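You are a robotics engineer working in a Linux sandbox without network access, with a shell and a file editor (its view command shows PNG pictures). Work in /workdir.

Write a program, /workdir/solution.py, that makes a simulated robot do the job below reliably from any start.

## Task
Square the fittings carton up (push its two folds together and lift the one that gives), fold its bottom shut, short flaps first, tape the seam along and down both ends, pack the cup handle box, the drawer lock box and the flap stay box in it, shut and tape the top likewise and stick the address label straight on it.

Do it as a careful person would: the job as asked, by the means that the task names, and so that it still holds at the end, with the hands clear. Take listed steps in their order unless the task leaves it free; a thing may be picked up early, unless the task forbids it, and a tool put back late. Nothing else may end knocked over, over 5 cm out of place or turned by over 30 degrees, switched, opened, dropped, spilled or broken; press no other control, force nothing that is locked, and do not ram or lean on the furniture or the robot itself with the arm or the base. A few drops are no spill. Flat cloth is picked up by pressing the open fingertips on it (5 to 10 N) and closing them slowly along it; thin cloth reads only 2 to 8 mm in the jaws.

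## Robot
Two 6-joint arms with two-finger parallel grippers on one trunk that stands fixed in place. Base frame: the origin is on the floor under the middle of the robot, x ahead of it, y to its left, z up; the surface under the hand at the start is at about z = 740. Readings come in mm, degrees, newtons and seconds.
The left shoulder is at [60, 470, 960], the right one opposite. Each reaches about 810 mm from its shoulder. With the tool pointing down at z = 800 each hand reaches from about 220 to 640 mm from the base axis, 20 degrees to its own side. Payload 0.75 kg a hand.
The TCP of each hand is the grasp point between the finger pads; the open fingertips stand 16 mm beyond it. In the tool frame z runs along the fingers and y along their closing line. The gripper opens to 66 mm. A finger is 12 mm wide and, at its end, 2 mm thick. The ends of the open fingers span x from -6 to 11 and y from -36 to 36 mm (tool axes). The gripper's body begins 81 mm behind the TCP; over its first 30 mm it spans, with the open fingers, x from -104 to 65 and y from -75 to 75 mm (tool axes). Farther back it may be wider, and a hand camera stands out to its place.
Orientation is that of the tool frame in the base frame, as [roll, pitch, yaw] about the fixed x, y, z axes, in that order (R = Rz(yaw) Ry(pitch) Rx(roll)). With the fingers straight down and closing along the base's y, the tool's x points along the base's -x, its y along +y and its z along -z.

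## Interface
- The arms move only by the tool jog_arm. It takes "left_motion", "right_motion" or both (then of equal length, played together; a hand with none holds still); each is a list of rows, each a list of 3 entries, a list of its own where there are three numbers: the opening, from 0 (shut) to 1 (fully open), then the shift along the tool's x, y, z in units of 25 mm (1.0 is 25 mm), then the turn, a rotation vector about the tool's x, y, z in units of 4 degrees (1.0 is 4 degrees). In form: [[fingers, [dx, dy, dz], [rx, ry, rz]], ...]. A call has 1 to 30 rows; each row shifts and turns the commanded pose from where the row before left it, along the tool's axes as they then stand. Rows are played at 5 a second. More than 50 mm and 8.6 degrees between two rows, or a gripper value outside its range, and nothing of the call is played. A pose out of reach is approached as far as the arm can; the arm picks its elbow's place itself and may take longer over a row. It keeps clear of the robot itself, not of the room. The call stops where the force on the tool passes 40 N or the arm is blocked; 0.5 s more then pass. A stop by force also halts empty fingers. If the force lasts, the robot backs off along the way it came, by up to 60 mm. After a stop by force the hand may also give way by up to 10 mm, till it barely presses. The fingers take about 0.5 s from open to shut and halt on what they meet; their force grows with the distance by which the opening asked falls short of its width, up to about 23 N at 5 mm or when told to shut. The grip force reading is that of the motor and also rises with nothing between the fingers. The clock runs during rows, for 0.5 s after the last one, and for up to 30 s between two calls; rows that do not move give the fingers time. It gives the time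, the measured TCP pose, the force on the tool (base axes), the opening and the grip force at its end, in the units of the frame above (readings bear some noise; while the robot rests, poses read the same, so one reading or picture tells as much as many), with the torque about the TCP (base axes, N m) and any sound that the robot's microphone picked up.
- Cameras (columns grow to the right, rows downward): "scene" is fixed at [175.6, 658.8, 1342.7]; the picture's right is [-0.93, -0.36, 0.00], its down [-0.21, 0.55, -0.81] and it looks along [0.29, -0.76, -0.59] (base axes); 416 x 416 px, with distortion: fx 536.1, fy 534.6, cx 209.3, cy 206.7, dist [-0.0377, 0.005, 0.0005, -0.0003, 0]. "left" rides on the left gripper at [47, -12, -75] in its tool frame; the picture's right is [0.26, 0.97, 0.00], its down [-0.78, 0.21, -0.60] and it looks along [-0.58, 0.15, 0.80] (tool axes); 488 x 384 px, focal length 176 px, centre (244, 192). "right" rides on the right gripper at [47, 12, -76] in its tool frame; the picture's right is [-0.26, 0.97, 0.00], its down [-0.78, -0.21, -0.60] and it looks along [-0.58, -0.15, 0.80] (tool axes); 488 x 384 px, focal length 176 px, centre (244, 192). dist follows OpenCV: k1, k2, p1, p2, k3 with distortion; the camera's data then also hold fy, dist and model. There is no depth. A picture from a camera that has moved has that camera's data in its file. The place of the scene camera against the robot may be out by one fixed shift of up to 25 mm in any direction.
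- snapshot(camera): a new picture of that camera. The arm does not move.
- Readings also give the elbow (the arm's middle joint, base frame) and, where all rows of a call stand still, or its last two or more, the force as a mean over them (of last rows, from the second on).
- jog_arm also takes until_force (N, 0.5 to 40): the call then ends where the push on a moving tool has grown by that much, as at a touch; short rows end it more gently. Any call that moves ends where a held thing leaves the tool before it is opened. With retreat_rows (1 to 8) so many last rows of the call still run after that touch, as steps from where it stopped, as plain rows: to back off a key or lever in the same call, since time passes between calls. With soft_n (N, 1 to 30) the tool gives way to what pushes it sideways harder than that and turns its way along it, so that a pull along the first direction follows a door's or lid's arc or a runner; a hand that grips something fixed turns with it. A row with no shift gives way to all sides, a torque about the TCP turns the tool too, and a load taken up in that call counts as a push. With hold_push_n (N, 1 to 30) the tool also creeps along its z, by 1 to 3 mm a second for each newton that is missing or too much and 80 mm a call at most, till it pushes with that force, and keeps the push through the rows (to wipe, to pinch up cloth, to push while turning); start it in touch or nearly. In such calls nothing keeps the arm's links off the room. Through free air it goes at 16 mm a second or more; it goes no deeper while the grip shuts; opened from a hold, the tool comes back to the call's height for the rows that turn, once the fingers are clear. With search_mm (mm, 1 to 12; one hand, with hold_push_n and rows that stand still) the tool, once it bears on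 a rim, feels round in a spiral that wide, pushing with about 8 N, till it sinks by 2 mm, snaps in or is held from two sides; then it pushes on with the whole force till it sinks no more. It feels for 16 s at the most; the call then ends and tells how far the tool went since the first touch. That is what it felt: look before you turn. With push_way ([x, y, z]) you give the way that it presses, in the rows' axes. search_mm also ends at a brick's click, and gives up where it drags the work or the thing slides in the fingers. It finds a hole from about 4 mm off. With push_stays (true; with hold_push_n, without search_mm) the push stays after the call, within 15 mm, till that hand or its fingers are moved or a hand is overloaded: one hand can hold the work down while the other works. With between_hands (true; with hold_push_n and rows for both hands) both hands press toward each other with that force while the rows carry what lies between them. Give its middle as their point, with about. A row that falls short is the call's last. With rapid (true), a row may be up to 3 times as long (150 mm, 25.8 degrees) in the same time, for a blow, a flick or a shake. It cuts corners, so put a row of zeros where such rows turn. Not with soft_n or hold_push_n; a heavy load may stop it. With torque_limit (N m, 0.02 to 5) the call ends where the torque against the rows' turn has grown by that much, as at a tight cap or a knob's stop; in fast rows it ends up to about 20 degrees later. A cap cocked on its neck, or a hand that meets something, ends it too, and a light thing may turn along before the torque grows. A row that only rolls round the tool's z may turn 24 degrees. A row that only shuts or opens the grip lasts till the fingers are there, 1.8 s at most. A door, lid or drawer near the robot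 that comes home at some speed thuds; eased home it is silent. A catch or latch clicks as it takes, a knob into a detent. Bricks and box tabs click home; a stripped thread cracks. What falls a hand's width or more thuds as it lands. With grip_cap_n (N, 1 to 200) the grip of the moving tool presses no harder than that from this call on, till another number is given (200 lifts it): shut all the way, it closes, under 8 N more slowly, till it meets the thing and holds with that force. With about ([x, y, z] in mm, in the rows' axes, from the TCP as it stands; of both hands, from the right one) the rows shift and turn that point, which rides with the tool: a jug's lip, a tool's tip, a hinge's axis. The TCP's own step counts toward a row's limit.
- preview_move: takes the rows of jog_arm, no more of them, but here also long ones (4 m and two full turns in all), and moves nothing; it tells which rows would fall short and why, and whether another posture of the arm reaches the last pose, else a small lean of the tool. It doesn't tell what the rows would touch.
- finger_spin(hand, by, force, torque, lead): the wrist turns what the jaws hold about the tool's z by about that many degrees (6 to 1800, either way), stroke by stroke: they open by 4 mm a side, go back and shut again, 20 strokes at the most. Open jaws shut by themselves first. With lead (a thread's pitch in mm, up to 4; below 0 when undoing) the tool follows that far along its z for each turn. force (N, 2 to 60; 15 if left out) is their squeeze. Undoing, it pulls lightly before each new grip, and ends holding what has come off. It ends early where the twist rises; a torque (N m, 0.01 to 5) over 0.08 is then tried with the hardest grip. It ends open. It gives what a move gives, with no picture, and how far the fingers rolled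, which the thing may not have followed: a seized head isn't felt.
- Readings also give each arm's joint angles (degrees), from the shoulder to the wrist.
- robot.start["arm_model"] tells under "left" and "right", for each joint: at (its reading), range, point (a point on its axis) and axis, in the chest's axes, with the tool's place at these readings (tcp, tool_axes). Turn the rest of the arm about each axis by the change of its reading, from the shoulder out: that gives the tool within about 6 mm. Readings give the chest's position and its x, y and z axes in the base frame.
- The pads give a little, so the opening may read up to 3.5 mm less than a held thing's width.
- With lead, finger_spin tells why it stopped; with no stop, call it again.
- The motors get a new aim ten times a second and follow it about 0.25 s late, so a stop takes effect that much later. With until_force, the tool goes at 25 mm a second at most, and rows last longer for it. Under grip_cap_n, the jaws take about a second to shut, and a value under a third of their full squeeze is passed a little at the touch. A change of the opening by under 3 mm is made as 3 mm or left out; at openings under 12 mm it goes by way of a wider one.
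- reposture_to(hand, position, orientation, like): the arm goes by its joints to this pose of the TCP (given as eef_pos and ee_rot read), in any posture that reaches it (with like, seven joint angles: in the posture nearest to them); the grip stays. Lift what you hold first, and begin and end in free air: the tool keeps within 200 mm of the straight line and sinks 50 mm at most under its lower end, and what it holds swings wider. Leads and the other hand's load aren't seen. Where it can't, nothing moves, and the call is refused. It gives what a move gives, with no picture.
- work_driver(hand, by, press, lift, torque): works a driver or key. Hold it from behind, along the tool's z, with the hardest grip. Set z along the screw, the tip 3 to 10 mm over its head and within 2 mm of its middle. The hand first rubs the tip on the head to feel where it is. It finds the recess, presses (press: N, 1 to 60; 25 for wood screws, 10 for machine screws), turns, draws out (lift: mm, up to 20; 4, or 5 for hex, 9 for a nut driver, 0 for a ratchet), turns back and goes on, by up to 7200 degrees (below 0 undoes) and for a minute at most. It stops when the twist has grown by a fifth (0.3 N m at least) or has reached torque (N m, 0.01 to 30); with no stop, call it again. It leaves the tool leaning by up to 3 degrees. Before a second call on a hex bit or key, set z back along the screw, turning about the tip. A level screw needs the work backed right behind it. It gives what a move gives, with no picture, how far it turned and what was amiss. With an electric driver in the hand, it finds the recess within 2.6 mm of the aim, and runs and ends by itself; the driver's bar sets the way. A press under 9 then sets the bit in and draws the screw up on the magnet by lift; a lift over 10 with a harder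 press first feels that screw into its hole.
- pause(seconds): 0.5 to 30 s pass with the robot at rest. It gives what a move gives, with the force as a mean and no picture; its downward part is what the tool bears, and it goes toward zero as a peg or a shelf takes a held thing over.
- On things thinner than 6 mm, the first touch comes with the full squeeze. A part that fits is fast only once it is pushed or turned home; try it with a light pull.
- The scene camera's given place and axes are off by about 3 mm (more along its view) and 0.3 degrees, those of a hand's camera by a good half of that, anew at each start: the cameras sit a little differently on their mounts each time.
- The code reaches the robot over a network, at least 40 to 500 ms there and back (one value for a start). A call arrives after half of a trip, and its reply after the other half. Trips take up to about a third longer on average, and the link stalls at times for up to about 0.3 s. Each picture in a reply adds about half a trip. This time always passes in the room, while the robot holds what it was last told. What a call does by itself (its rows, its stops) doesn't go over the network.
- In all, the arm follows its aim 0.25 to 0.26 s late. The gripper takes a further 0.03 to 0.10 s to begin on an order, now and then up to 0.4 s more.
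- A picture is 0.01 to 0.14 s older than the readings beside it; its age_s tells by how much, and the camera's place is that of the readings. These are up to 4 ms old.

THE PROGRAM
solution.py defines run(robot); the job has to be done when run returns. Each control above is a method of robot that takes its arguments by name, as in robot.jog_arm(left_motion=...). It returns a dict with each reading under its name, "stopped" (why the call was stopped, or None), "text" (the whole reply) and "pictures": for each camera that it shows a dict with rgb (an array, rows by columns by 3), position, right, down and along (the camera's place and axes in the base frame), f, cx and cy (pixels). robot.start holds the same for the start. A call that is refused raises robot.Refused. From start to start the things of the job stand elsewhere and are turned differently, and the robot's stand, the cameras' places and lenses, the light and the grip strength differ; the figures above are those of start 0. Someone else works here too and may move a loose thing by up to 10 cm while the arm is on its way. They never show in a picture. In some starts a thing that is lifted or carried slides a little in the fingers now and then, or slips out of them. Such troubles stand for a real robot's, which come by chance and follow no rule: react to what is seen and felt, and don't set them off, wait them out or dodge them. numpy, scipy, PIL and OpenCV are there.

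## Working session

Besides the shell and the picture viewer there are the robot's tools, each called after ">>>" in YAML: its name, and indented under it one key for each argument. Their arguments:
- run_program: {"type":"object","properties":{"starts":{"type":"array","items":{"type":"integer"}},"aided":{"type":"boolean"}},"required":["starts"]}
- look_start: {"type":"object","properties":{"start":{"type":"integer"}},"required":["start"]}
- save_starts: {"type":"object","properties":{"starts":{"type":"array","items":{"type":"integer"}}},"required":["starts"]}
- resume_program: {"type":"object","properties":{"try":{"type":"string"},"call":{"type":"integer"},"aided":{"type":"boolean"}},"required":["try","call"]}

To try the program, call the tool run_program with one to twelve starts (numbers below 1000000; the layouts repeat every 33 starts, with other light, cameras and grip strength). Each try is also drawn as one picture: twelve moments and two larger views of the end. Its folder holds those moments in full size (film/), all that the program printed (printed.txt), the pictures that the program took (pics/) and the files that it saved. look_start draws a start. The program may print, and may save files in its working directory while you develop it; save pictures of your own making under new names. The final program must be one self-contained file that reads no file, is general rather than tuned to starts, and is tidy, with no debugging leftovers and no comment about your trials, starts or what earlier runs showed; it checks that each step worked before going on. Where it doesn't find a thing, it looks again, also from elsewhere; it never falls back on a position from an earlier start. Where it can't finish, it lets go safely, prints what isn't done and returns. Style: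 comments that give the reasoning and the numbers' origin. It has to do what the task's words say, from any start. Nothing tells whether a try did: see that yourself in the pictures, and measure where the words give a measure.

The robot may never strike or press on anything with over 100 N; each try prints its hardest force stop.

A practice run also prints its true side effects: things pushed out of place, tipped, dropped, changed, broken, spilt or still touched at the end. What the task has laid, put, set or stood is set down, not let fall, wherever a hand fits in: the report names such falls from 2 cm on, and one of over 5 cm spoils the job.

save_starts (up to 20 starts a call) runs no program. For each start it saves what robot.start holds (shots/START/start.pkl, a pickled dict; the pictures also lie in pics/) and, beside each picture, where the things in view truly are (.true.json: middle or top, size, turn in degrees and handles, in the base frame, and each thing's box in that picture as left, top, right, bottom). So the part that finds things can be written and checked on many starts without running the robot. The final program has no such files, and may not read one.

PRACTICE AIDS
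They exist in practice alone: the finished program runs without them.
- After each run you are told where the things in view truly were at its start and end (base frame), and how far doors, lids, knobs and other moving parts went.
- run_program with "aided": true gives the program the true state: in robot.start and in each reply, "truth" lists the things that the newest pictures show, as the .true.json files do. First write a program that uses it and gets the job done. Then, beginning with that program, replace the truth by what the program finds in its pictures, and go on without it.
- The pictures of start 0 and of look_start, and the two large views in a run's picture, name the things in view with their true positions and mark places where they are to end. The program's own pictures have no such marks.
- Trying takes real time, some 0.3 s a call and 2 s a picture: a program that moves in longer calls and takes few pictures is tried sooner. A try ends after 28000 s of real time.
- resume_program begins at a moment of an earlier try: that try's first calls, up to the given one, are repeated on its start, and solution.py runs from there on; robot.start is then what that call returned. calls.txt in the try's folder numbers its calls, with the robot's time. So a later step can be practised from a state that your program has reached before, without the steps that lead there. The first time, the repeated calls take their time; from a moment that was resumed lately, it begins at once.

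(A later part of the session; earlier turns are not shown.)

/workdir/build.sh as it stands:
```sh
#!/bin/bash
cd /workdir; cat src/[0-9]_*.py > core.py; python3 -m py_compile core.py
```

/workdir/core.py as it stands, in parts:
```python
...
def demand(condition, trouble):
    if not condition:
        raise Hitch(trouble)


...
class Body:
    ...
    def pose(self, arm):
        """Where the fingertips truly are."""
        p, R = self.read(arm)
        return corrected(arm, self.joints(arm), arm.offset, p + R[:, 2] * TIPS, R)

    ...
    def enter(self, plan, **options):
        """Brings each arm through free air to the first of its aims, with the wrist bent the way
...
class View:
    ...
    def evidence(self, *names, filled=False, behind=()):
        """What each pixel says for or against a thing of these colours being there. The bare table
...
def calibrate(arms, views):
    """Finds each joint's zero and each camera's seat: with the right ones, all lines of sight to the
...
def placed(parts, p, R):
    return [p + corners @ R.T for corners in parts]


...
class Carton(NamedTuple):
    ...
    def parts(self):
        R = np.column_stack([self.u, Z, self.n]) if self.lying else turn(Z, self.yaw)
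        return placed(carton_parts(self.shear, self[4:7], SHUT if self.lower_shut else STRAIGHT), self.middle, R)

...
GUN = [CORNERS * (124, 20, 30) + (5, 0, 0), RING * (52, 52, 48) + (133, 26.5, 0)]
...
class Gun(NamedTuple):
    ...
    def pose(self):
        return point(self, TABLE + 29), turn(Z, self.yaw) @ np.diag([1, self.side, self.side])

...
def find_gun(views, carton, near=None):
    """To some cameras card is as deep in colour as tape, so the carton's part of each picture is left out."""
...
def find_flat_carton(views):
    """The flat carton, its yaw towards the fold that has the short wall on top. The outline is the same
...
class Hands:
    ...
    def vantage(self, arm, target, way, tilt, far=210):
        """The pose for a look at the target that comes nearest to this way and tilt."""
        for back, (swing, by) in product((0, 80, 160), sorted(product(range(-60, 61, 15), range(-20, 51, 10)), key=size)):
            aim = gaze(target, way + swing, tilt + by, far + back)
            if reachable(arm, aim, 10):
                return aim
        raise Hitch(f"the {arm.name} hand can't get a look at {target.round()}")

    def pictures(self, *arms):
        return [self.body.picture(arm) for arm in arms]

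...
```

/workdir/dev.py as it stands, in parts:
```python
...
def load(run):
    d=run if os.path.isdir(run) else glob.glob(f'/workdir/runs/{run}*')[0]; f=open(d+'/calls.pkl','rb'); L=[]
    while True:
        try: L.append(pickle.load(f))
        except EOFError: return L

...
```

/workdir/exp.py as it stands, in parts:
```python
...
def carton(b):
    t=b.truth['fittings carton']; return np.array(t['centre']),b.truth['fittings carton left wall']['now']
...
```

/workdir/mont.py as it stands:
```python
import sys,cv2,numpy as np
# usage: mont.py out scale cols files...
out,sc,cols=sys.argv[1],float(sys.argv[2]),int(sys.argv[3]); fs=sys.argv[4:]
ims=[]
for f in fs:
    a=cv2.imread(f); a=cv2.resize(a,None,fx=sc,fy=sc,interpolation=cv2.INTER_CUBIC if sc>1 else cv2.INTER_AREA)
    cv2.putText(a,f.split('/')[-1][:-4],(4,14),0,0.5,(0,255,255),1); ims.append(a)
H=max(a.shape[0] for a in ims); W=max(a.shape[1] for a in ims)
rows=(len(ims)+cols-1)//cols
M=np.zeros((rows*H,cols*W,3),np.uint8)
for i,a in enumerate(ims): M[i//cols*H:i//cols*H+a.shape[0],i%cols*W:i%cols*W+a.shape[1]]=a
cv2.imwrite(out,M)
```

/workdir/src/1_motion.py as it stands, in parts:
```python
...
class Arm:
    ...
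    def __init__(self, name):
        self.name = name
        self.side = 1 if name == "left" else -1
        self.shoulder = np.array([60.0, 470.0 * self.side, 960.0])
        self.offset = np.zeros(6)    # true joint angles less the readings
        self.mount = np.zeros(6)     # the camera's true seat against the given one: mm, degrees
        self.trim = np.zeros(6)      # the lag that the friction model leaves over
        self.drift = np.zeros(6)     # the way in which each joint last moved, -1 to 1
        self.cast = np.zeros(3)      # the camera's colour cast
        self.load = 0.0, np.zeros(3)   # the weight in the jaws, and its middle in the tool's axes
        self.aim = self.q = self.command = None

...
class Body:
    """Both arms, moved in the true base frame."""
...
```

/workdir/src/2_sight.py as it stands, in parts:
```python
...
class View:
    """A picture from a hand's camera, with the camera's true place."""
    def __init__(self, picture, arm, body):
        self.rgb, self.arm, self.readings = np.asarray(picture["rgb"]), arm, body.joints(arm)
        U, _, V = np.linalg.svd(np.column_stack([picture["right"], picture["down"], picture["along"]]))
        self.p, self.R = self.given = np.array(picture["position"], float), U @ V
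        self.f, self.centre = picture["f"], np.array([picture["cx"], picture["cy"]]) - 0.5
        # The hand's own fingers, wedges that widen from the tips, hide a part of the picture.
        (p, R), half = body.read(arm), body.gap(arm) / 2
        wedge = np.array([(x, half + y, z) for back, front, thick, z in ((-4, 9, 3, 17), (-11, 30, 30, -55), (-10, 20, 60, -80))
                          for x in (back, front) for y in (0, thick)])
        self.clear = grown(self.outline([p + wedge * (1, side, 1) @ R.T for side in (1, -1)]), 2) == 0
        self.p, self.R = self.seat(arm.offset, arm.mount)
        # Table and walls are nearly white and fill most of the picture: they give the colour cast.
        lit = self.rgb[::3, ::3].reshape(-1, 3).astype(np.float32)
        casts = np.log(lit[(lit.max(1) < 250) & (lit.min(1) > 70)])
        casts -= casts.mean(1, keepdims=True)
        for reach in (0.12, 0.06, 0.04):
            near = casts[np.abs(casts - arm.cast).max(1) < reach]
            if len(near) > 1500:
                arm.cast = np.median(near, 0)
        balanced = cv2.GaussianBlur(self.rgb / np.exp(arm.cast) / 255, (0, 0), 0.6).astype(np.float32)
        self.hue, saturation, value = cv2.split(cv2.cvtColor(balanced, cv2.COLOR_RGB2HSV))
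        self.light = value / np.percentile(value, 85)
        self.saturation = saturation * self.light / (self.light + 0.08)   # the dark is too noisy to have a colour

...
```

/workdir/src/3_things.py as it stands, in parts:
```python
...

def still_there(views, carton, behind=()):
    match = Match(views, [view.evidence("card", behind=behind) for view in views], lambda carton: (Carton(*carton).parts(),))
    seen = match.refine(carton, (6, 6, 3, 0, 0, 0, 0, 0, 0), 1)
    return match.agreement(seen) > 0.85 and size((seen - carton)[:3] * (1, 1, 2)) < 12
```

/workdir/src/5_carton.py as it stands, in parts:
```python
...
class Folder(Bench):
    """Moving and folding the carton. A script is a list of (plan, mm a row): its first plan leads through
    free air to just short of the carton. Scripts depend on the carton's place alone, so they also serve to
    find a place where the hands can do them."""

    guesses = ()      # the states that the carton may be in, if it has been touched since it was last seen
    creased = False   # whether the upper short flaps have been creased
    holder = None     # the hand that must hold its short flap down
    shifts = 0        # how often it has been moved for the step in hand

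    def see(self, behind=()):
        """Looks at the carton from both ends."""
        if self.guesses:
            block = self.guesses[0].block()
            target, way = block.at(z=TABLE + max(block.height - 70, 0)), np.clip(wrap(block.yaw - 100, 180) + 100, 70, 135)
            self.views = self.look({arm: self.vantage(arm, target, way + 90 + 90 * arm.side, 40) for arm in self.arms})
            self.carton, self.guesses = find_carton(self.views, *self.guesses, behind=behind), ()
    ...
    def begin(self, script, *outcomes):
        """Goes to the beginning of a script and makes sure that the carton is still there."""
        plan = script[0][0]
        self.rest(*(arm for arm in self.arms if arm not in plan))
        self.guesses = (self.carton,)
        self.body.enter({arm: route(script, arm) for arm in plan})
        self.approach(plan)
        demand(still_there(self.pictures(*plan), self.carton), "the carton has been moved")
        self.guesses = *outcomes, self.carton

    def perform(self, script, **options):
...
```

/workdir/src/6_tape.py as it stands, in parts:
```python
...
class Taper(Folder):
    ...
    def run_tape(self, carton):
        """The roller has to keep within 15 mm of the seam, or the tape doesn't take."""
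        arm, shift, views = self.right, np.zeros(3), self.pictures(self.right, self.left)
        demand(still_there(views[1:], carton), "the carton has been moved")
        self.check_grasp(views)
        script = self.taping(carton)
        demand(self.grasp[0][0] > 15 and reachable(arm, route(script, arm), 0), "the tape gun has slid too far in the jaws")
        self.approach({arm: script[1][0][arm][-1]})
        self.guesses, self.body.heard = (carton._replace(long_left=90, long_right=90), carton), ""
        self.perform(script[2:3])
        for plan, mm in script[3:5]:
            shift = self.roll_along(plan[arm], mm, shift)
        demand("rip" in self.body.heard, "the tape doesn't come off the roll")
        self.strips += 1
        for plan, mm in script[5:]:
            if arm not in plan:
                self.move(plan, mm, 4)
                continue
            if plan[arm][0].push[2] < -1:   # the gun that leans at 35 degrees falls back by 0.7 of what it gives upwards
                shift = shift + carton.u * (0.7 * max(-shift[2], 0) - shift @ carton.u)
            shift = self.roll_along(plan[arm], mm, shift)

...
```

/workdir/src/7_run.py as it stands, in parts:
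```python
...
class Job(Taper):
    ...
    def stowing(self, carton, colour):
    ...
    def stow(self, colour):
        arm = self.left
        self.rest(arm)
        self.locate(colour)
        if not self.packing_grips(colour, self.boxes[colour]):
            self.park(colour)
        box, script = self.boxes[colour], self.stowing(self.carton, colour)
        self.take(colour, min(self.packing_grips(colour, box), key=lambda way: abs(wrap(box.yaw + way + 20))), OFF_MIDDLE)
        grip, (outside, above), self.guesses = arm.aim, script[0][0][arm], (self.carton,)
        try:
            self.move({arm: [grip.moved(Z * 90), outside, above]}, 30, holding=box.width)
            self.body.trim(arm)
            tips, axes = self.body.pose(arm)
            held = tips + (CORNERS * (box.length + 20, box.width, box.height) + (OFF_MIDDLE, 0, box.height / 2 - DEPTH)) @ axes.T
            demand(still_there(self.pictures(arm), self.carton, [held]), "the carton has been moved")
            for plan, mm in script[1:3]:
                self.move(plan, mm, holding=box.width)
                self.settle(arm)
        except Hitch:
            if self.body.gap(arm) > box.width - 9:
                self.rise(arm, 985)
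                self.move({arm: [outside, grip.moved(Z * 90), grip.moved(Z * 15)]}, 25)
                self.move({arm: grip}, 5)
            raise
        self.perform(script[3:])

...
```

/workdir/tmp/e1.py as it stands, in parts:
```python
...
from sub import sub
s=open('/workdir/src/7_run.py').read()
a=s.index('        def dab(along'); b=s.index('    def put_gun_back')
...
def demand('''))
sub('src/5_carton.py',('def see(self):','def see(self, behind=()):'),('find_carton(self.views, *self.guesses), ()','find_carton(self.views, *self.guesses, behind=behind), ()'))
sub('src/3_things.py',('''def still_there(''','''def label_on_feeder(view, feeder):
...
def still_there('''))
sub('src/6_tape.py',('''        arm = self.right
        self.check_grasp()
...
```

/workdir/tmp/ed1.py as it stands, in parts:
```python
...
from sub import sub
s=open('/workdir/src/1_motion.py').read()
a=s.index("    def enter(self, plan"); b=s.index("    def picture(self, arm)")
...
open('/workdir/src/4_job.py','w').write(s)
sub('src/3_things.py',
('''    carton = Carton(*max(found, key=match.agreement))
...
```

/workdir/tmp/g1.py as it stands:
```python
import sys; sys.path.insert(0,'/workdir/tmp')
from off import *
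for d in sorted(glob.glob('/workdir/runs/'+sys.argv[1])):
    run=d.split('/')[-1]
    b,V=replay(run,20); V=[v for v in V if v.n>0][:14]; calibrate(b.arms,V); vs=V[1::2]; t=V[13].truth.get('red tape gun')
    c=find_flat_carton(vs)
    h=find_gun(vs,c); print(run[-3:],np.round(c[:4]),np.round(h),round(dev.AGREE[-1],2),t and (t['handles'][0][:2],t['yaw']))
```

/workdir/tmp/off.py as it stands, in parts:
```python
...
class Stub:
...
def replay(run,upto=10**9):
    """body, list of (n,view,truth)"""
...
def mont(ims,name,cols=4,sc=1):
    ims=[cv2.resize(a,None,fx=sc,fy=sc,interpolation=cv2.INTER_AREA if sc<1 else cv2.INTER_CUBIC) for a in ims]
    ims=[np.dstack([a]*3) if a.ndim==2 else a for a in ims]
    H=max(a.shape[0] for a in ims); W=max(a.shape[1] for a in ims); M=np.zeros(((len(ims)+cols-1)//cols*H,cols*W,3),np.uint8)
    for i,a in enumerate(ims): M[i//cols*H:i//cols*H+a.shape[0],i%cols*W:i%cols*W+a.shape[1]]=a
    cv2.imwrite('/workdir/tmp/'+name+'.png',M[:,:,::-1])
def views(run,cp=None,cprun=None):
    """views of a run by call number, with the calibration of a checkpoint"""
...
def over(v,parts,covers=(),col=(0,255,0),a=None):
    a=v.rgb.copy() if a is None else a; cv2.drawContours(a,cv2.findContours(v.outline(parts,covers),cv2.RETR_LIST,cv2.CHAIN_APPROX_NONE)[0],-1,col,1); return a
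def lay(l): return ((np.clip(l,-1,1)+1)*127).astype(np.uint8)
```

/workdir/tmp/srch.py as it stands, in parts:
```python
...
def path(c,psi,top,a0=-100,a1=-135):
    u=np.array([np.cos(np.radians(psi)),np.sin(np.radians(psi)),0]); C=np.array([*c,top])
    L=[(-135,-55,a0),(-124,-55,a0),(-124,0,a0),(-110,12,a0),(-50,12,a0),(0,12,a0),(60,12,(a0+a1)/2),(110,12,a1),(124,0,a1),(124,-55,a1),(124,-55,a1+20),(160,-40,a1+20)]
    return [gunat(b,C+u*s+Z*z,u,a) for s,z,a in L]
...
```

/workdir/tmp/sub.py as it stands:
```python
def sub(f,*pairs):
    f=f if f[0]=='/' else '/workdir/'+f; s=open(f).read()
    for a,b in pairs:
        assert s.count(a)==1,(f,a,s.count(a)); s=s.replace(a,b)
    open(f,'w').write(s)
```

```bash
cd /workdir; cat > tmp/g2.py <<'E'
import sys; sys.path.insert(0,'/workdir/tmp')
from off import *
ims=[]
b,V=replay('088_start155',20); V=[v for v in V if v.n>0][:14]; print(calibrate(b.arms,V)); vs=V[1::2]
c=find_flat_carton(vs); h=find_gun(vs,c)
for v in vs[:4]: ims.append(over(v,placed(GUN,*h.pose()),a=over(v,c.parts())))
for v in vs[:4]: ims.append(lay(v.evidence('card')))
print([np.exp(a.cast) for a in b.arms])
mont(ims,'a',4,0.8)
E
python3 tmp/g2.py; python3 mont.py tmp/b.png 1 2 runs/088_start154/my/ov_051_find_gun.jpg runs/088_start154/my/ov_055_find_gun.jpg; grep -h "find_gun" runs/08[458]*/log.txt | awk '{print}' | head -50 | cut -c1-120
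```

```text
91
[array([1., 1., 1.], dtype=float32), array([1., 1., 1.])]
   find_gun [ 328.6 -644.7   12.4    1. ] agree 0.94 true [326.0, -644.0, 769.0] 13.0 0
   find_gun [ 330.  -644.3   13.3    1. ] agree 0.94 true [326.0, -644.0, 769.0] 13.0 0
   find_gun [ 332.  -644.    12.7    1. ] agree 0.98 true [326.0, -644.0, 769.0] 13.0 0
   find_gun [ 407.5 -652.1   14.8    1. ] agree 0.94 true [403.0, -652.0, 769.0] 14.0 0
   find_gun [ 409.5 -649.1   16.     1. ] agree 0.94 true [405.0, -648.0, 769.0] 15.0 0
   find_gun [ 406.2 -649.    16.9    1. ] agree 0.93 true [403.0, -648.0, 769.0] 16.0 0
   find_gun [ 408.8 -647.9   16.3    1. ] agree 0.97 true [403.0, -648.0, 769.0] 16.0 0
   find_gun [ 328.8 -642.4   13.9    1. ] agree 0.94 true [324.0, -642.0, 769.0] 13.0 0
   find_gun [ 529.2 -517.3   26.7    1. ] agree 0.94 true [524.0, -516.0, 769.0] 27.0 0
   find_gun [ 532.4 -514.5   27.3    1. ] agree 0.93 true [524.0, -516.0, 769.0] 27.0 0
   find_gun [ 534.  -514.1   26.9    1. ] agree 0.97 true [524.0, -516.0, 769.0] 27.0 0
   find_gun [ 404.8 -647.2   15.7    1. ] agree 0.94 true [399.0, -647.0, 769.0] 15.0 0
   find_gun [ 404.3 -647.1   15.7    1. ] agree 0.95 true [399.0, -647.0, 769.0] 15.0 0
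   find_gun [ 410.2 -647.    15.7    1. ] agree 0.95 true [404.0, -647.0, 769.0] 15.0 0
   find_gun [ 415.7 -643.7   15.2    1. ] agree 0.94 true [409.0, -644.0, 769.0] 15.0 0
   find_gun [ 418.2 -642.9   14.7    1. ] agree 0.97 true [409.0, -644.0, 769.0] 15.0 0
   find_gun [ 534.  -515.8   26.7    1. ] agree 0.94 true [525.0, -518.0, 769.0] 26.0 0
   find_gun [ 412.9 -552.     9.4    1. ] agree 0.95 true [415.0, -549.0, 769.0] 10.0 0
   find_gun [ 413.2 -551.8    9.7    1. ] agree 0.93 true [415.0, -549.0, 769.0] 10.0 0
   find_gun [ 412.5 -551.5    9.5    1. ] agree 0.98 true [415.0, -549.0, 769.0] 10.0 0
   find_gun [ 412.9 -643.8   15.4    1. ] agree 0.93 true [414.0, -642.0, 769.0] 16.0 0
   find_gun [ 372.4 -620.1   10.4    1. ] agree 0.94 true [368.0, -624.0, 769.0] 10.0 0
   find_gun [ 373.3 -620.7   10.9    1. ] agree 0.95 true [368.0, -624.0, 769.0] 10.0 0
   find_gun [ 374.9 -620.1   11.     1. ] agree 0.97 true [368.0, -624.0, 769.0] 10.0 0
   find_gun [ 407.4 -647.8   15.1    1. ] agree 0.94 true [402.0, -651.0, 769.0] 14.0 0
   find_gun [ 330.3 -688.9   19.7    1. ] agree 0.95 true [334.0, -682.0, 769.0] 21.0 0
   find_gun [ 333.  -686.5   20.6    1. ] agree 0.93 true [334.0, -682.0, 769.0] 21.0 0
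   find_gun [ 337.8 -685.1   19.9    1. ] agree 0.98 true [334.0, -682.0, 769.0] 21.0 0
   find_gun [ 405.  -653.4   15.5    1. ] agree 0.94 true [407.0, -647.0, 769.0] 15.0 0
   find_gun [ 394.1 -635.5    0.3    1. ] agree 0.71 true [430.0, -694.0, 769.0] 32.0 0
   find_gun FAILED the tape gun isn't to be seen [np.float64(0.49724014098556896)]
   find_gun FAILED the tape gun isn't to be seen [np.float64(0.6839378238341969)]
   find_gun [ 427.8 -700.8   30.4    1. ] agree 0.94 true [430.0, -694.0, 769.0] 32.0 0
   find_gun [ 433.3 -696.1   30.9    1. ] agree 0.96 true [430.0, -694.0, 769.0] 32.0 0
   find_gun [ 406.5 -653.5   16.3    1. ] agree 0.93 true [408.0, -648.0, 769.0] 17.0 0
   find_gun [ 407.7 -652.6   16.5    1. ] agree 0.94 true [409.0, -647.0, 769.0] 17.0 0
   find_gun [ 412.9 -650.6   15.7    1. ] agree 0.96 true [409.0, -647.0, 769.0] 17.0 0
   find_gun [ 328.6 -687.3   21.4    1. ] agree 0.93 true [331.0, -682.0, 769.0] 22.0 0
   find_gun [ 334.4 -629.6   13.3    1. ] agree 0.94 true [341.0, -627.0, 769.0] 14.0 0
   find_gun [ 335.9 -629.4   13.9    1. ] agree 0.94 true [341.0, -627.0, 769.0] 14.0 0
   find_gun [ 337.5 -628.6   13.6    1. ] agree 0.97 true [341.0, -627.0, 769.0] 14.0 0
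   find_gun [ 406.3 -648.4   14.6    1. ] agree 0.95 true [412.0, -646.0, 769.0] 15.0 0
   find_gun [ 406.7 -648.7   14.5    1. ] agree 0.95 true [412.0, -646.0, 769.0] 15.0 0
   find_gun [ 405.7 -648.3   14.4    1. ] agree 0.95 true [411.0, -646.0, 769.0] 14.0 0
   find_gun [ 406.5 -647.7   14.4    1. ] agree 0.95 true [412.0, -645.0, 769.0] 15.0 0
   find_gun [ 407.3 -647.3   14.2    1. ] agree 0.97 true [412.0, -645.0, 769.0] 15.0 0
   find_gun [ 338.9 -628.9   14.1    1. ] agree 0.95 true [344.0, -626.0, 769.0] 14.0 0
   find_gun [ 389.8 -589.     2.1    1. ] agree 0.94 true [383.0, -591.0, 769.0] 2.0 0
   find_gun [ 389.6 -588.1    2.8    1. ] agree 0.94 true [383.0, -591.0, 769.0] 2.0 0
   find_gun [ 395.3 -588.     2.3    1. ] agree 0.96 true [383.0, -591.0, 769.0] 2.0 0
```

View /workdir/tmp/a.png

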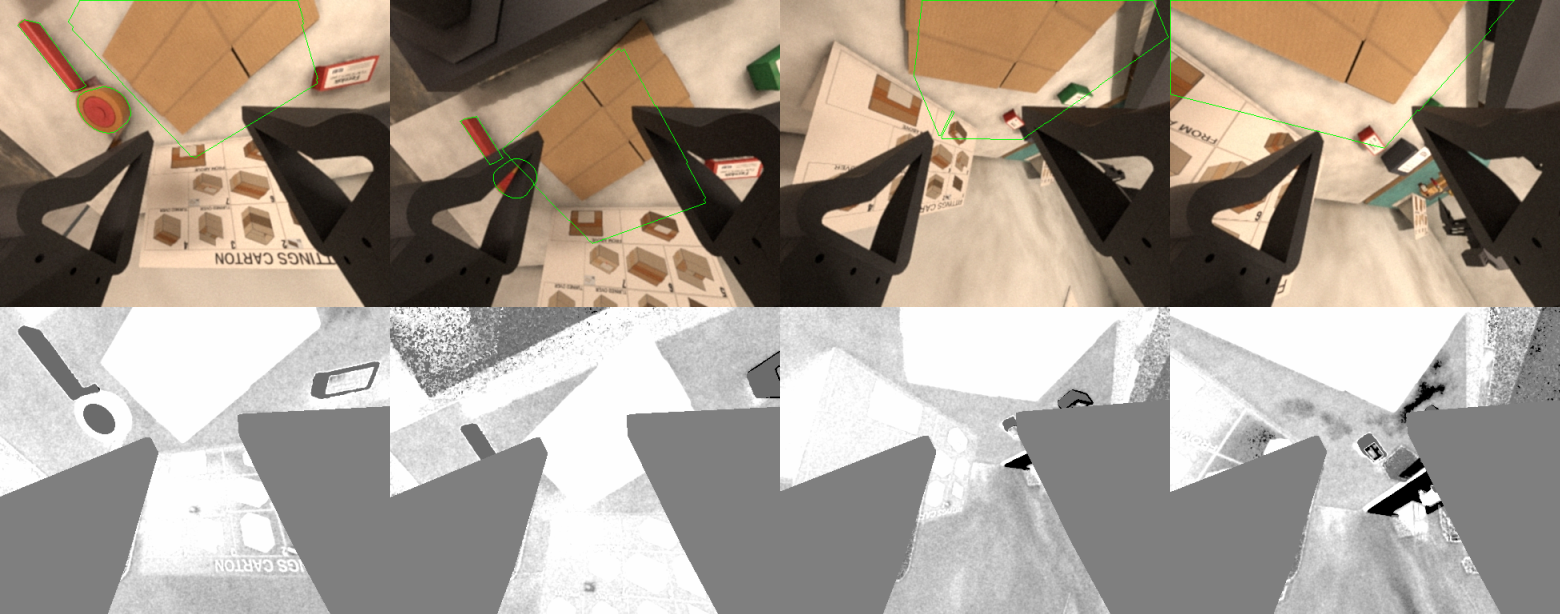

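View /workdir/tmp/b.png

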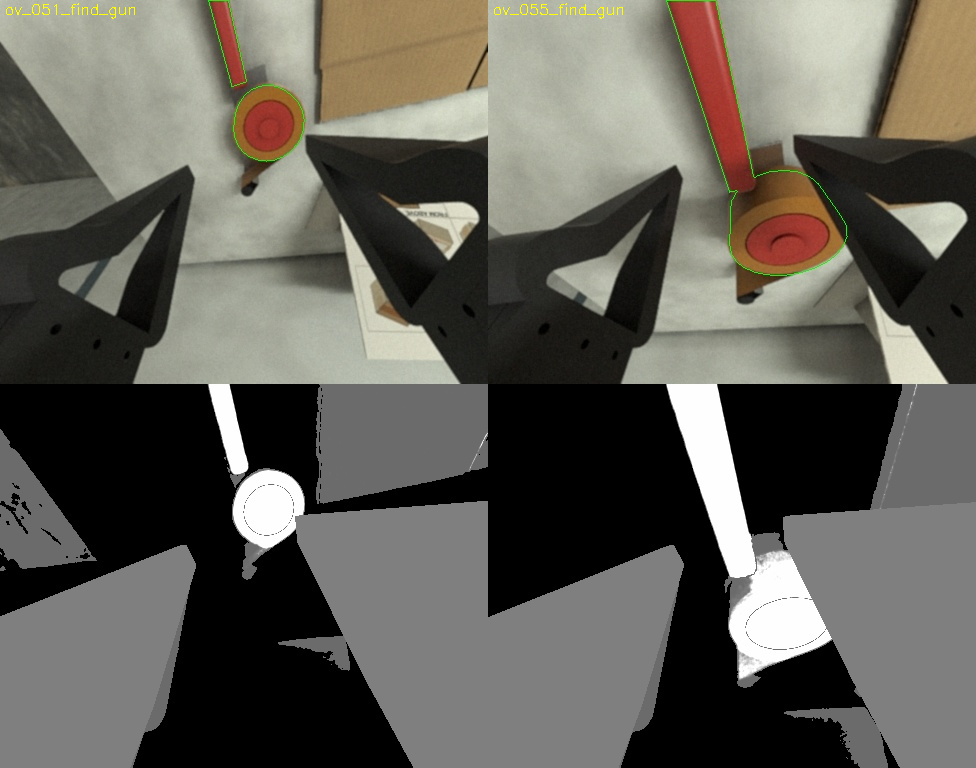

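```bash
cd /workdir; python3 - <<'E'
import sys; sys.path.insert(0,'tmp')
from sub import sub
sub('src/2_sight.py',('''        lit = self.rgb[::3, ::3].reshape(-1, 3).astype(np.float32)
        casts = np.log(lit[(lit.max(1) < 250) & (lit.min(1) > 70)])
        casts -= casts.mean(1, keepdims=True)
''','''        lit = self.rgb[::3, ::3].reshape(-1, 3).astype(np.float32)
        lit = np.log(lit[(lit.max(1) < 250) & (lit.min(1) > 60)])
        casts = lit - lit.mean(1, keepdims=True)
        if arm.cast is None:   # they are brighter in their weakest colour than anything else
            arm.cast = np.median(casts[lit.min(1) > np.percentile(lit.min(1), 70)], 0)
'''))
sub('src/1_motion.py',("self.cast = np.zeros(3)      # the camera's colour cast","self.cast = None             # the camera's colour cast"))
E
./build.sh; ls shots | wc -l; cat > tmp/cast.py <<'E'
import sys; sys.path.insert(0,'/workdir/tmp')
from off import *
import os
rows=[]
for f in sorted(glob.glob('/workdir/shots/*/start.pkl')):
    s=pickle.load(open(f,'rb')); b=Body(Stub(s))
    for a in b.arms:
        v=View(s['pictures'][a.name],a,b)
        m=v.clear&(v.light>0.42)
        rows.append((np.abs(a.cast).max(),f.split('/')[-2],a.name,a.cast.round(2),np.mean(v.saturation[m]<0.09).round(2),np.mean(v.rgb.max(2)[m]>=250).round(2),int(np.percentile(v.rgb.max(2),85))))
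rows.sort(key=lambda r:-r[0]); print(len(rows))
for r in rows[:8]: print(r[1:])
print('least bare'); 
for r in sorted(rows,key=lambda r:r[4])[:6]: print(r[1:])
print('most clipped');
for r in sorted(rows,key=lambda r:-r[5])[:4]: print(r[1:])
print('darkest');
for r in sorted(rows,key=lambda r:r[6])[:4]: print(r[1:])
E
python3 tmp/cast.py;  python3 tmp/g1.py '088*15[45]'
```

```text
40
80
('38', 'left', array([ 0.2, -0. , -0.2], dtype=float32), np.float64(0.52), np.float64(0.43), 255)
('29', 'left', array([-0.1,  0.1,  0.1], dtype=float32), np.float64(0.75), np.float64(0.26), 247)
('25', 'right', array([ 0.1,  0. , -0.1], dtype=float32), np.float64(0.74), np.float64(0.11), 235)
('17', 'left', array([ 0.1,  0. , -0.1], dtype=float32), np.float64(0.74), np.float64(0.02), 217)
('4', 'right', array([ 0.1,  0. , -0.1], dtype=float32), np.float64(0.72), np.float64(0.01), 223)
('11', 'right', array([ 0.1,  0. , -0.1], dtype=float32), np.float64(0.61), np.float64(0.0), 182)
('31', 'left', array([ 0.1,  0. , -0.1], dtype=float32), np.float64(0.75), np.float64(0.0), 189)
('36', 'left', array([-0.1,  0. ,  0.1], dtype=float32), np.float64(0.71), np.float64(0.05), 223)
least bare
('19', 'left', array([-0.,  0., -0.], dtype=float32), np.float64(0.29), np.float64(0.03), 221)
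('5', 'right', array([-0.,  0., -0.], dtype=float32), np.float64(0.51), np.float64(0.28), 254)
('38', 'left', array([ 0.2, -0. , -0.2], dtype=float32), np.float64(0.52), np.float64(0.43), 255)
('31', 'right', array([ 0.,  0., -0.], dtype=float32), np.float64(0.56), np.float64(0.0), 165)
('16', 'right', array([-0.,  0.,  0.], dtype=float32), np.float64(0.59), np.float64(0.0), 180)
('39', 'right', array([ 0.,  0., -0.], dtype=float32), np.float64(0.6), np.float64(0.0), 164)
most clipped
('4', 'left', array([-0.1,  0. ,  0. ], dtype=float32), np.float64(0.74), np.float64(0.61), 255)
('38', 'left', array([ 0.2, -0. , -0.2], dtype=float32), np.float64(0.52), np.float64(0.43), 255)
('26', 'right', array([ 0. ,  0. , -0.1], dtype=float32), np.float64(0.76), np.float64(0.42), 255)
('5', 'right', array([-0.,  0., -0.], dtype=float32), np.float64(0.51), np.float64(0.28), 254)
darkest
('39', 'right', array([ 0.,  0., -0.], dtype=float32), np.float64(0.6), np.float64(0.0), 164)
('31', 'right', array([ 0.,  0., -0.], dtype=float32), np.float64(0.56), np.float64(0.0), 165)
('36', 'right', array([-0.,  0.,  0.], dtype=float32), np.float64(0.68), np.float64(0.0), 176)
('10', 'left', array([ 0. ,  0. , -0.1], dtype=float32), np.float64(0.72), np.float64(0.0), 178)
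154 [ 369. -262.   94.   -0.] [ 364. -567.    7.    1.] 0.94 ([375.0, -566.0], 8.0)
155 [ 362. -322.  111.    2.] [ 276. -628.    0.    1.] 0.94 ([293.0, -622.0], 2.0)
```

```bash
cd /workdir; grep -h "still_there" runs/08[4-8]*/log.txt | sed 's/[][]/ /g' | awk '{d=sqrt($5*$5+$6*$6+4*$7*$7); printf "%s %s %.0f\n",$2,$4,d}' | sort -k3 -n | awk '{a[$3]++; if($3>8) print} END{for(k=0;k<9;k++) printf "%d:%d ",k,a[k]}'; echo; grep -c "has been moved" runs/08[1-8]*/log.txt | grep -v ":0"; grep -h "has been moved" runs/08[1-8]*/log.txt | sort | uniq -c; grep -n "still_there 0" runs/088_start153/log.txt; ls runs/088_start153/cp | sort -n | tr '\n' ' '
```

```text
1.0 0.95 9
1.0 0.96 9
1.0 0.96 9
1.0 0.98 9
1.0 0.99 9
1.0 0.93 10
1.0 0.95 10
1.0 0.95 11
1.0 0.96 11
0.0 0.96 13
0.0 0.95 14
0.0 0.95 14
0.0 0.96 14
0.0 0.96 26
0.0 0.96 27
0.0 0.90 30
0.0 0.72 31
0.0 0.41 39
0.0 0.91 39
0.0 0.96 39
0:2 1:30 2:54 3:56 4:51 5:26 6:8 7:4 8:5 
runs/081_start133/log.txt:1
runs/082_start138/log.txt:1
runs/082_start139/log.txt:1
runs/082_start140/log.txt:3
runs/085_start145/log.txt:1
runs/085_start146/log.txt:5
runs/085_start147/log.txt:1
runs/085_start149/log.txt:5
runs/085_start150/log.txt:2
runs/086_start145/log.txt:1
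runs/088_start153/log.txt:4
runs/088_start154/log.txt:1
     18 == HITCH Hitch('the carton has been moved')
      3 == HITCH Hitch('the cup handle box has been moved')
      2 == HITCH Hitch('the drawer lock box has been moved')
      3 == HITCH Hitch('the label feeder has been moved')
420:   still_there 0.0 agree 0.95 [-10.5  -2.2   4.5]
451:   still_there 0.0 agree 0.95 [-10.3  -2.    4.6]
482:   still_there 0.0 agree 0.96 [-9.1 -1.9  4.3]
513:   still_there 0.0 agree 0.96 [-11.6  -2.1   4.2]
83.pkl 100.pkl 114.pkl 142.pkl 159.pkl 177.pkl 189.pkl 206.pkl 269.pkl 282.pkl 293.pkl 308.pkl 320.pkl 335.pkl 359.pkl 365.pkl 394.pkl 400.pkl 427.pkl 455.pkl 483.pkl 511.pkl 541.pkl 547.pkl 556.pkl 568.pkl 585.pkl 638.pkl 679.pkl 
```

```bash
cd /workdir; python3 - <<'E'
import sys; sys.path.insert(0,'tmp')
from sub import sub
sub('src/3_things.py',('''def still_there(views, carton, behind=()):''','''def still_there(views, carton, behind=(), leeway=12):'''),("* (1, 1, 2)) < 12","* (1, 1, 2)) < leeway"))
sub('src/5_carton.py',('''        demand(still_there(self.pictures(*plan), self.carton), "the carton has been moved")
        self.guesses = *outcomes, self.carton
''','''        self.check_carton(self.pictures(*plan))
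        self.guesses = *outcomes, self.carton

    def check_carton(self, views, behind=()):
        """From close by and half hidden it may seem to be a centimetre off, so each alarm in a row is harder to raise."""
        self.alarms += 1
        demand(still_there(views, self.carton, behind, 4 + 8 * self.alarms), "the carton has been moved")
        self.alarms = 0
'''),("    shifts = 0        # how often","    alarms = 0\n    shifts = 0        # how often"))
sub('src/6_tape.py',('demand(still_there(views[1:], carton), "the carton has been moved")','self.check_carton(views[1:])'))
sub('src/7_run.py',('demand(still_there(self.pictures(arm), self.carton, [held]), "the carton has been moved")','self.check_carton(self.pictures(*self.arms), [held])'),
('''        box, script = self.boxes[colour], self.stowing(self.carton, colour)
''','''        box, script = self.boxes[colour], self.stowing(self.carton, colour)
        self.body.enter({self.right: self.vantage(self.right, self.carton.middle, 90, 45, 350)})
'''))
E
./build.sh; grep -n "CP 4[0-9][0-9]\|CP 5\|HITCH\|STOP\|find_gun\|find_grasp" runs/088_start154/log.txt | sed -n 12,60p | cut -c1-170; ls runs/088_start154/my | tail -30 | tr '\n' ' '; ls runs/088_start154
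```

```text
415:   STOP stopped in row 4 (left hand): the held thing left the tool; the commanded pose is now the measured one
418:== CP 408  t872
431:== CP 420  t898
448:== CP 437  t928
459:== CP 448  t946
467:   find_gun [ 430.5 -698.7   30.3    1. ] agree 0.96 true [443.0, -696.0, 769.0] 31.0 0
471:   find_gun [ 431.7 -697.7   30.3    1. ] agree 0.98 true [443.0, -696.0, 769.0] 31.0 0
478:   find_gun [ 411.3 -646.9   15.1    1. ] agree 0.94 true [421.0, -645.0, 769.0] 16.0 0
486:   STOP stopped in row 10 (right hand): the held thing left the tool; the commanded pose is now the measured one
488:== HITCH Hitch('the thing has left the fingers')
495:== CP 482  t1016
503:   find_gun FAILED the tape gun isn't to be seen [np.float64(0.6082976011125275)]
513:   find_gun [ 316.3 -650.5   -1.5    1. ] agree 0.80 true [323.0, -649.0, 772.0] 16.0 90
517:   find_gun [ 301.7 -656.3   10.4    1. ] agree 0.83 true [323.0, -649.0, 772.0] 16.0 90
524:   find_gun FAILED the tape gun isn't to be seen [np.float64(0.6335866261398176)]
534:   find_gun FAILED the tape gun isn't to be seen [np.float64(0.7782203123362331)]
535:== HITCH Hitch("the tape gun isn't to be seen")
542:== CP 537  t1116
550:   find_gun FAILED the tape gun isn't to be seen [np.float64(0.6271493212669683)]
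560:   find_gun FAILED the tape gun isn't to be seen [np.float64(0.7743726641751201)]
561:== HITCH Hitch("the tape gun isn't to be seen")
ov_365_find_box.jpg ov_365_find_carton.jpg ov_370_find_box.jpg ov_370_find_carton.jpg ov_374_find_box.jpg ov_377_find_box.jpg ov_383_still_there.jpg ov_395_find_carton.jpg ov_398_find_box.jpg ov_398_find_carton.jpg ov_402_still_there.jpg ov_411_find_carton.jpg ov_415_still_there.jpg ov_423_find_carton.jpg ov_427_still_there.jpg ov_440_find_carton.jpg ov_444_still_there.jpg ov_451_find_carton.jpg ov_456_find_gun.jpg ov_460_find_gun.jpg ov_467_find_gun.jpg ov_485_find_carton.jpg ov_490_find_gun.jpg ov_505_find_gun.jpg ov_509_find_gun.jpg ov_516_find_gun.jpg ov_531_find_gun.jpg ov_540_find_carton.jpg ov_545_find_gun.jpg ov_560_find_gun.jpg calls.pkl
calls.txt
cp
film
film.png
log.txt
my
pics
printed.txt
solution.py
```

```bash
cd /workdir; sed -n 478,490p runs/088_start154/log.txt | cut -c1-170; python3 mont.py tmp/b.png 1 3 runs/088_start154/my/{490,509,516}_right.png runs/088_start154/my/{493,495,497}_right.png 2>&1 | tail -1; ls runs/088_start154/my | grep -E "^(49|50)" | tr '\n' ' '; python3 - <<'E'
import sys; sys.path.insert(0,'/workdir/tmp')
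from off import *
L=dev.load('088_start154')
for n,name,k,r in L:
    if n in (467,490,560):
        print(n,[t for t in r.get('truth') or [] if 'gun' in t['name'] or 'tape' in t['name']])
E
```

```text
   find_gun [ 411.3 -646.9   15.1    1. ] agree 0.94 true [421.0, -645.0, 769.0] 16.0 0
#468 t981 r [ 497 -627 1040] e[-2 -4  4] F[-5  1 -2] o66
#470 t986 r [ 485 -627  861] e[-5  1 -7] F[0 0 1] o66
#471 t988 r [ 451 -636  786] e[-4  4 -6] F[1 1 1] o66
#472 t989 r [ 451 -636  786] e[-5  4 -6] F[0 0 1] o66
#473 t992 r [ 451 -636  751] e[ 2 -1  1] F[-2  1  2] o66
#474 t994 r [ 451 -636  751] e[ 3 -2  1] F[-2  1  2] o22
#475 t998 r [ 504 -622  927] e[-1  2 -3] F[-5  1 -4] o22
   STOP stopped in row 10 (right hand): the held thing left the tool; the commanded pose is now the measured one
#476 t1002 r [ 429 -543  973] e[0 0 0] F[0 0 0] o0
== HITCH Hitch('the thing has left the fingers')
#477 t1003 l [ 307  329 1001] e[-1 -1  0] F[ 1 -1  0] o66
#478 t1006 l [ 308  329 1066] e[-1 -2  1] F[-1  1 -1] o66

490_right.png 495_right.png 497_right.png 499_right.png 501_right.png 503_right.png 505_right.png 509_right.png 467 [{'name': 'red tape gun', 'centre': [507.0, -603.0, 769.0], 'size': [307.0, 125.0, 58.0], 'yaw': 16.0, 'tilt': 0, 'foot_top_z': [740.0, 798.0], 'handles': [[421.0, -645.0, 769.0]]}]
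490 [{'name': 'red tape gun', 'centre': [413.0, -622.0, 789.0], 'size': [307.0, 125.0, 58.0], 'yaw': 16.0, 'tilt': 90, 'foot_top_z': [676.0, 903.0], 'handles': [[323.0, -649.0, 772.0]]}]
560 [{'name': 'red tape gun', 'centre': [520.0, -618.0, 789.0], 'size': [307.0, 125.0, 58.0], 'yaw': 18.0, 'tilt': 90, 'foot_top_z': [676.0, 903.0], 'handles': [[432.0, -646.0, 772.0]]}]
```

```bash
cd /workdir; python3 mont.py tmp/b.png 1 3 runs/088_start154/my/{490,509,516,495,497,499}_right.png 2>&1 | tail -1; sed -n 500,526p runs/088_start154/log.txt | cut -c1-150
```

```text
#487 t1026 r [ 441 -217 1010] e[ 2 -1  7] F[-4 -1 -1] o66
#488 t1031 l [ 310  330 1000] e[ 0 -2 -2] F[ 1 -2  0] o66 | r [ 310 -450 1000] e[0 1 5] F[3 0 0] o66
#489 t1034 r [ 498 -624  970] e[ 0 -2  7] F[-3  2 -2] o66
   find_gun FAILED the tape gun isn't to be seen [np.float64(0.6082976011125275)]
#491 t1036 l [ 310  330 1010] e[ 1 -2  0] F[ 0 -1 -2] o66
#492 t1037 r [ 498 -624 1010] e[ 0 -2  6] F[-3  1 -2] o66
#493 t1040 l [ 310  330 1000] e[-1 -1  0] F[0 0 2] o66 | r [ 310 -450 1000] e[ 2 -1  5] F[3 0 0] o66
#494 t1042 r [ 300 -300 1040] e[ 0 -3  6] F[-2 -1 -1] o66
#496 t1046 r [ 420 -470 1030] e[-2 -2  6] F[-2  1 -1] o66
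#498 t1049 r [ 470 -300 1010] e[ 0 -1  9] F[-3  0 -1] o66
#500 t1053 r [ 340 -240 1010] e[-1 -2  5] F[2 2 0] o66
#502 t1055 r [ 300 -400 1060] e[-2  0  5] F[ 0  0 -2] o66
#504 t1058 r [ 430 -480 1070] e[-1 -1  6] F[-3  0 -2] o66
   find_gun [ 316.3 -650.5   -1.5    1. ] agree 0.80 true [323.0, -649.0, 772.0] 16.0 90
#506 t1062 r [ 351 -651  878] e[1 0 6] F[0 0 0] o66
#507 t1064 r [ 351 -651  803] e[3 0 6] F[0 0 2] o66
#508 t1065 r [ 351 -651  803] e[3 0 5] F[1 0 1] o66
   find_gun [ 301.7 -656.3   10.4    1. ] agree 0.83 true [323.0, -649.0, 772.0] 16.0 90
#510 t1068 r [ 336 -650  748] e[3 1 2] F[1 0 1] o66
#511 t1070 r [ 336 -650  748] e[2 1 1] F[0 0 5] o31
#512 t1073 r [ 444 -641  749] e[ 1 -2  0] F[-3  2  1] o31
#513 t1074 r [ 444 -641  749] e[ 1 -1  1] F[-2  1  1] o66
#514 t1076 r [ 444 -641  868] e[ 1 -1  0] F[ 0  0 -2] o66
#515 t1078 r [ 497 -627  970] e[ 0 -2 -1] F[-4  1 -2] o66
   find_gun FAILED the tape gun isn't to be seen [np.float64(0.6335866261398176)]
#517 t1080 l [ 310  330 1010] e[ 1 -2 -1] F[ 1 -1 -1] o66
#518 t1082 r [ 497 -627 1010] e[ 0 -2 -2] F[1 0 0] o66
```

View /workdir/tmp/b.png

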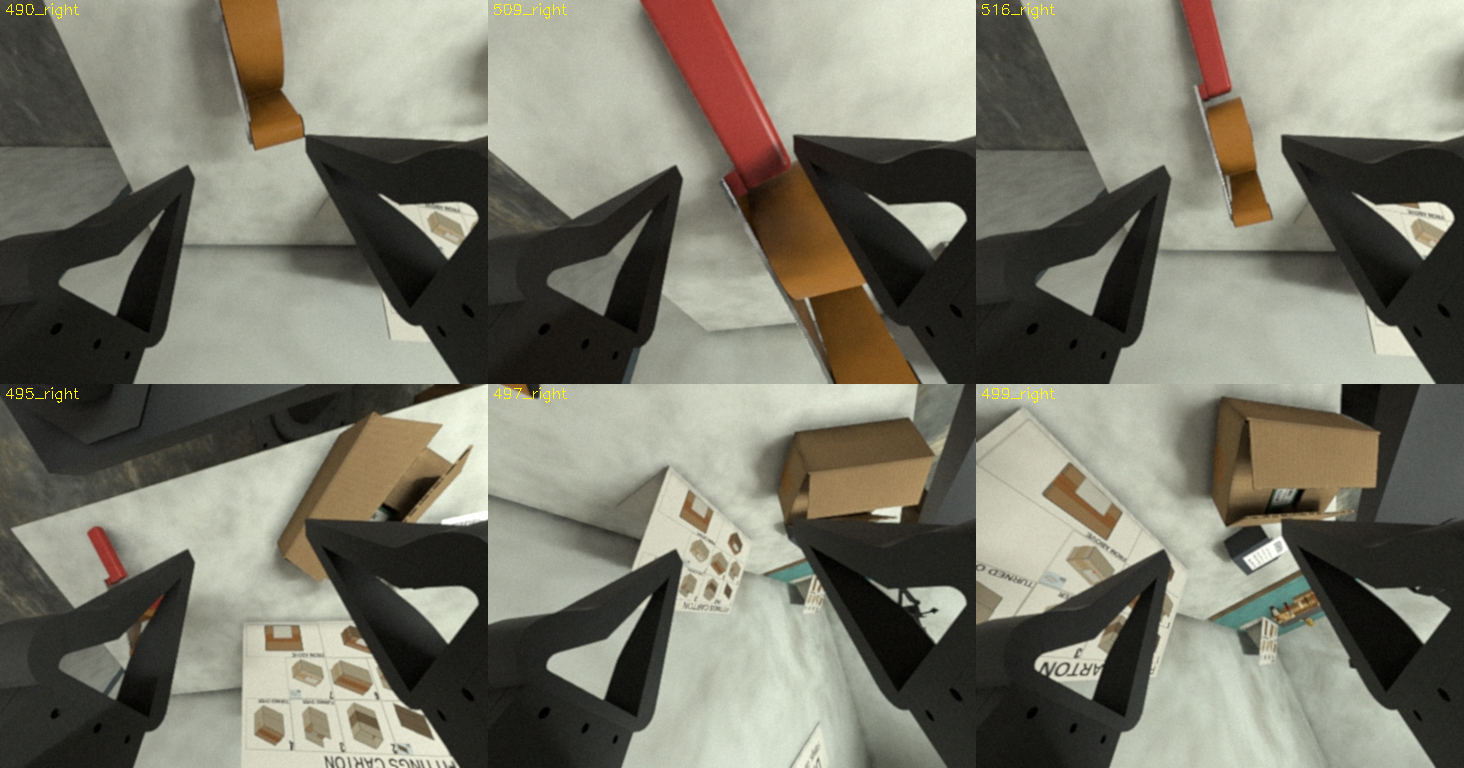

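```bash
cd /workdir; for f in runs/0[5-8]*/log.txt; do grep -n -B2 -A1 "right hand): the held thing" $f | grep -A3 -B2 "STOP" | awk -v f=$f '/STOP/{s=$0; getline n; if (n ~ /o0$/ || n ~ /o[0-9]$/) print f, p, "|", substr(s,1,40), "|", n} {p=$0}' ; done | cut -c1-260; grep -h -A40 "left the fingers" runs/08[3-8]*/log.txt | grep "find_gun \[" | head -20 | cut -c1-130; grep -c "left hand): the held" runs/08[3-8]*/log.txt | tr '\n' ' '
```

```text
runs/081_start136/log.txt 269-#267 t471 r [ 447 -637  751] e[ 1 -2  2] F[-2  1  1] o22 | 270:   STOP stopped in row 7 (right hand | 271-#268 t473 r [ 463 -629  828] e[0 0 0] F[ 0  0 -2] o0
runs/083_start144/log.txt 506-   find_grasp [ 35.8   0.  -16.1] [ 0.  -7.7  0. ] agree 0.97  handle [ 525. -270. 1113.] true [528.0, -270.0, 1111.0] 66.0 93 | 507:   STOP stopped in row 22 (right han | 508-#486 t857 r [ 421 -510  999] e[0 0 0] F[ 0  0 -1] o0
runs/083_start144/log.txt 594-   find_grasp [ 40.    0.  -17.5] [-0.  -8.1  0. ] agree 0.93  handle [ 525. -269. 1109.] true [531.0, -267.0, 1109.0] 114.0 91 | 595:   STOP stopped in row 13 (right han | 596-#567 t1012 r [ 455 -453  996] e[0 0 0] F[1 0 0] o0
runs/085_start147/log.txt 316-#317 t613 r [ 477 -633  959] e[3 0 0] F[-5  2 -5] o22 | 317:   STOP stopped in row 19 (right han | 318-#318 t617 r [ 448 -638  779] e[0 0 0] F[ 1 -1  1] o0
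runs/088_start154/log.txt 230-#236 t506 r [ 493 -626  970] e[ 1 -2 -1] F[-5  2 -7] o22 | 231:   STOP stopped in row 20 (right han | 232-#237 t511 r [ 454 -638  783] e[0 0 0] F[0 0 1] o0
runs/088_start154/log.txt 485-#475 t998 r [ 504 -622  927] e[-1  2 -3] F[-5  1 -4] o22 | 486:   STOP stopped in row 10 (right han | 487-#476 t1002 r [ 429 -543  973] e[0 0 0] F[0 0 0] o0
   find_gun [ 478.6 -511.3   52.2    1. ] agree 0.95 true [480.0, -509.0, 769.0] 52.0 0
   find_gun [ 479.8 -506.8   51.6    1. ] agree 0.95 true [480.0, -509.0, 769.0] 52.0 0
   find_gun [ 408.2 -648.1   16.1    1. ] agree 0.93 true [410.0, -647.0, 769.0] 16.0 0
   find_gun [ 475.9 -443.6   65.     1. ] agree 0.94 true [477.0, -440.0, 769.0] 65.0 0
   find_gun [ 477.8 -436.7   64.7    1. ] agree 0.96 true [477.0, -440.0, 769.0] 65.0 0
   find_gun [ 408.6 -647.2   16.2    1. ] agree 0.93 true [411.0, -646.0, 769.0] 16.0 0
   find_gun [ 316.3 -650.5   -1.5    1. ] agree 0.80 true [323.0, -649.0, 772.0] 16.0 90
   find_gun [ 301.7 -656.3   10.4    1. ] agree 0.83 true [323.0, -649.0, 772.0] 16.0 90
runs/083_start141/log.txt:0 runs/083_start142/log.txt:0 runs/083_start143/log.txt:0 runs/083_start144/log.txt:1 runs/084_start141/log.txt:1 runs/084_start142/log.txt:0 runs/085_start145/log.txt:0 runs/085_start146/log.txt:0 runs/085_start147/log.txt:1 runs/085_start148/log.txt:2 runs/085_start149/log.txt:1 runs/085_start150/log.txt:0 runs/086_start145/log.txt:0 runs/087_start145/log.txt:0 runs/088_start151/log.txt:1 runs/088_start152/log.txt:1 runs/088_start153/log.txt:1 runs/088_start154/log.txt:2 runs/088_start155/log.txt:0 runs/088_start156/log.txt:1 
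```

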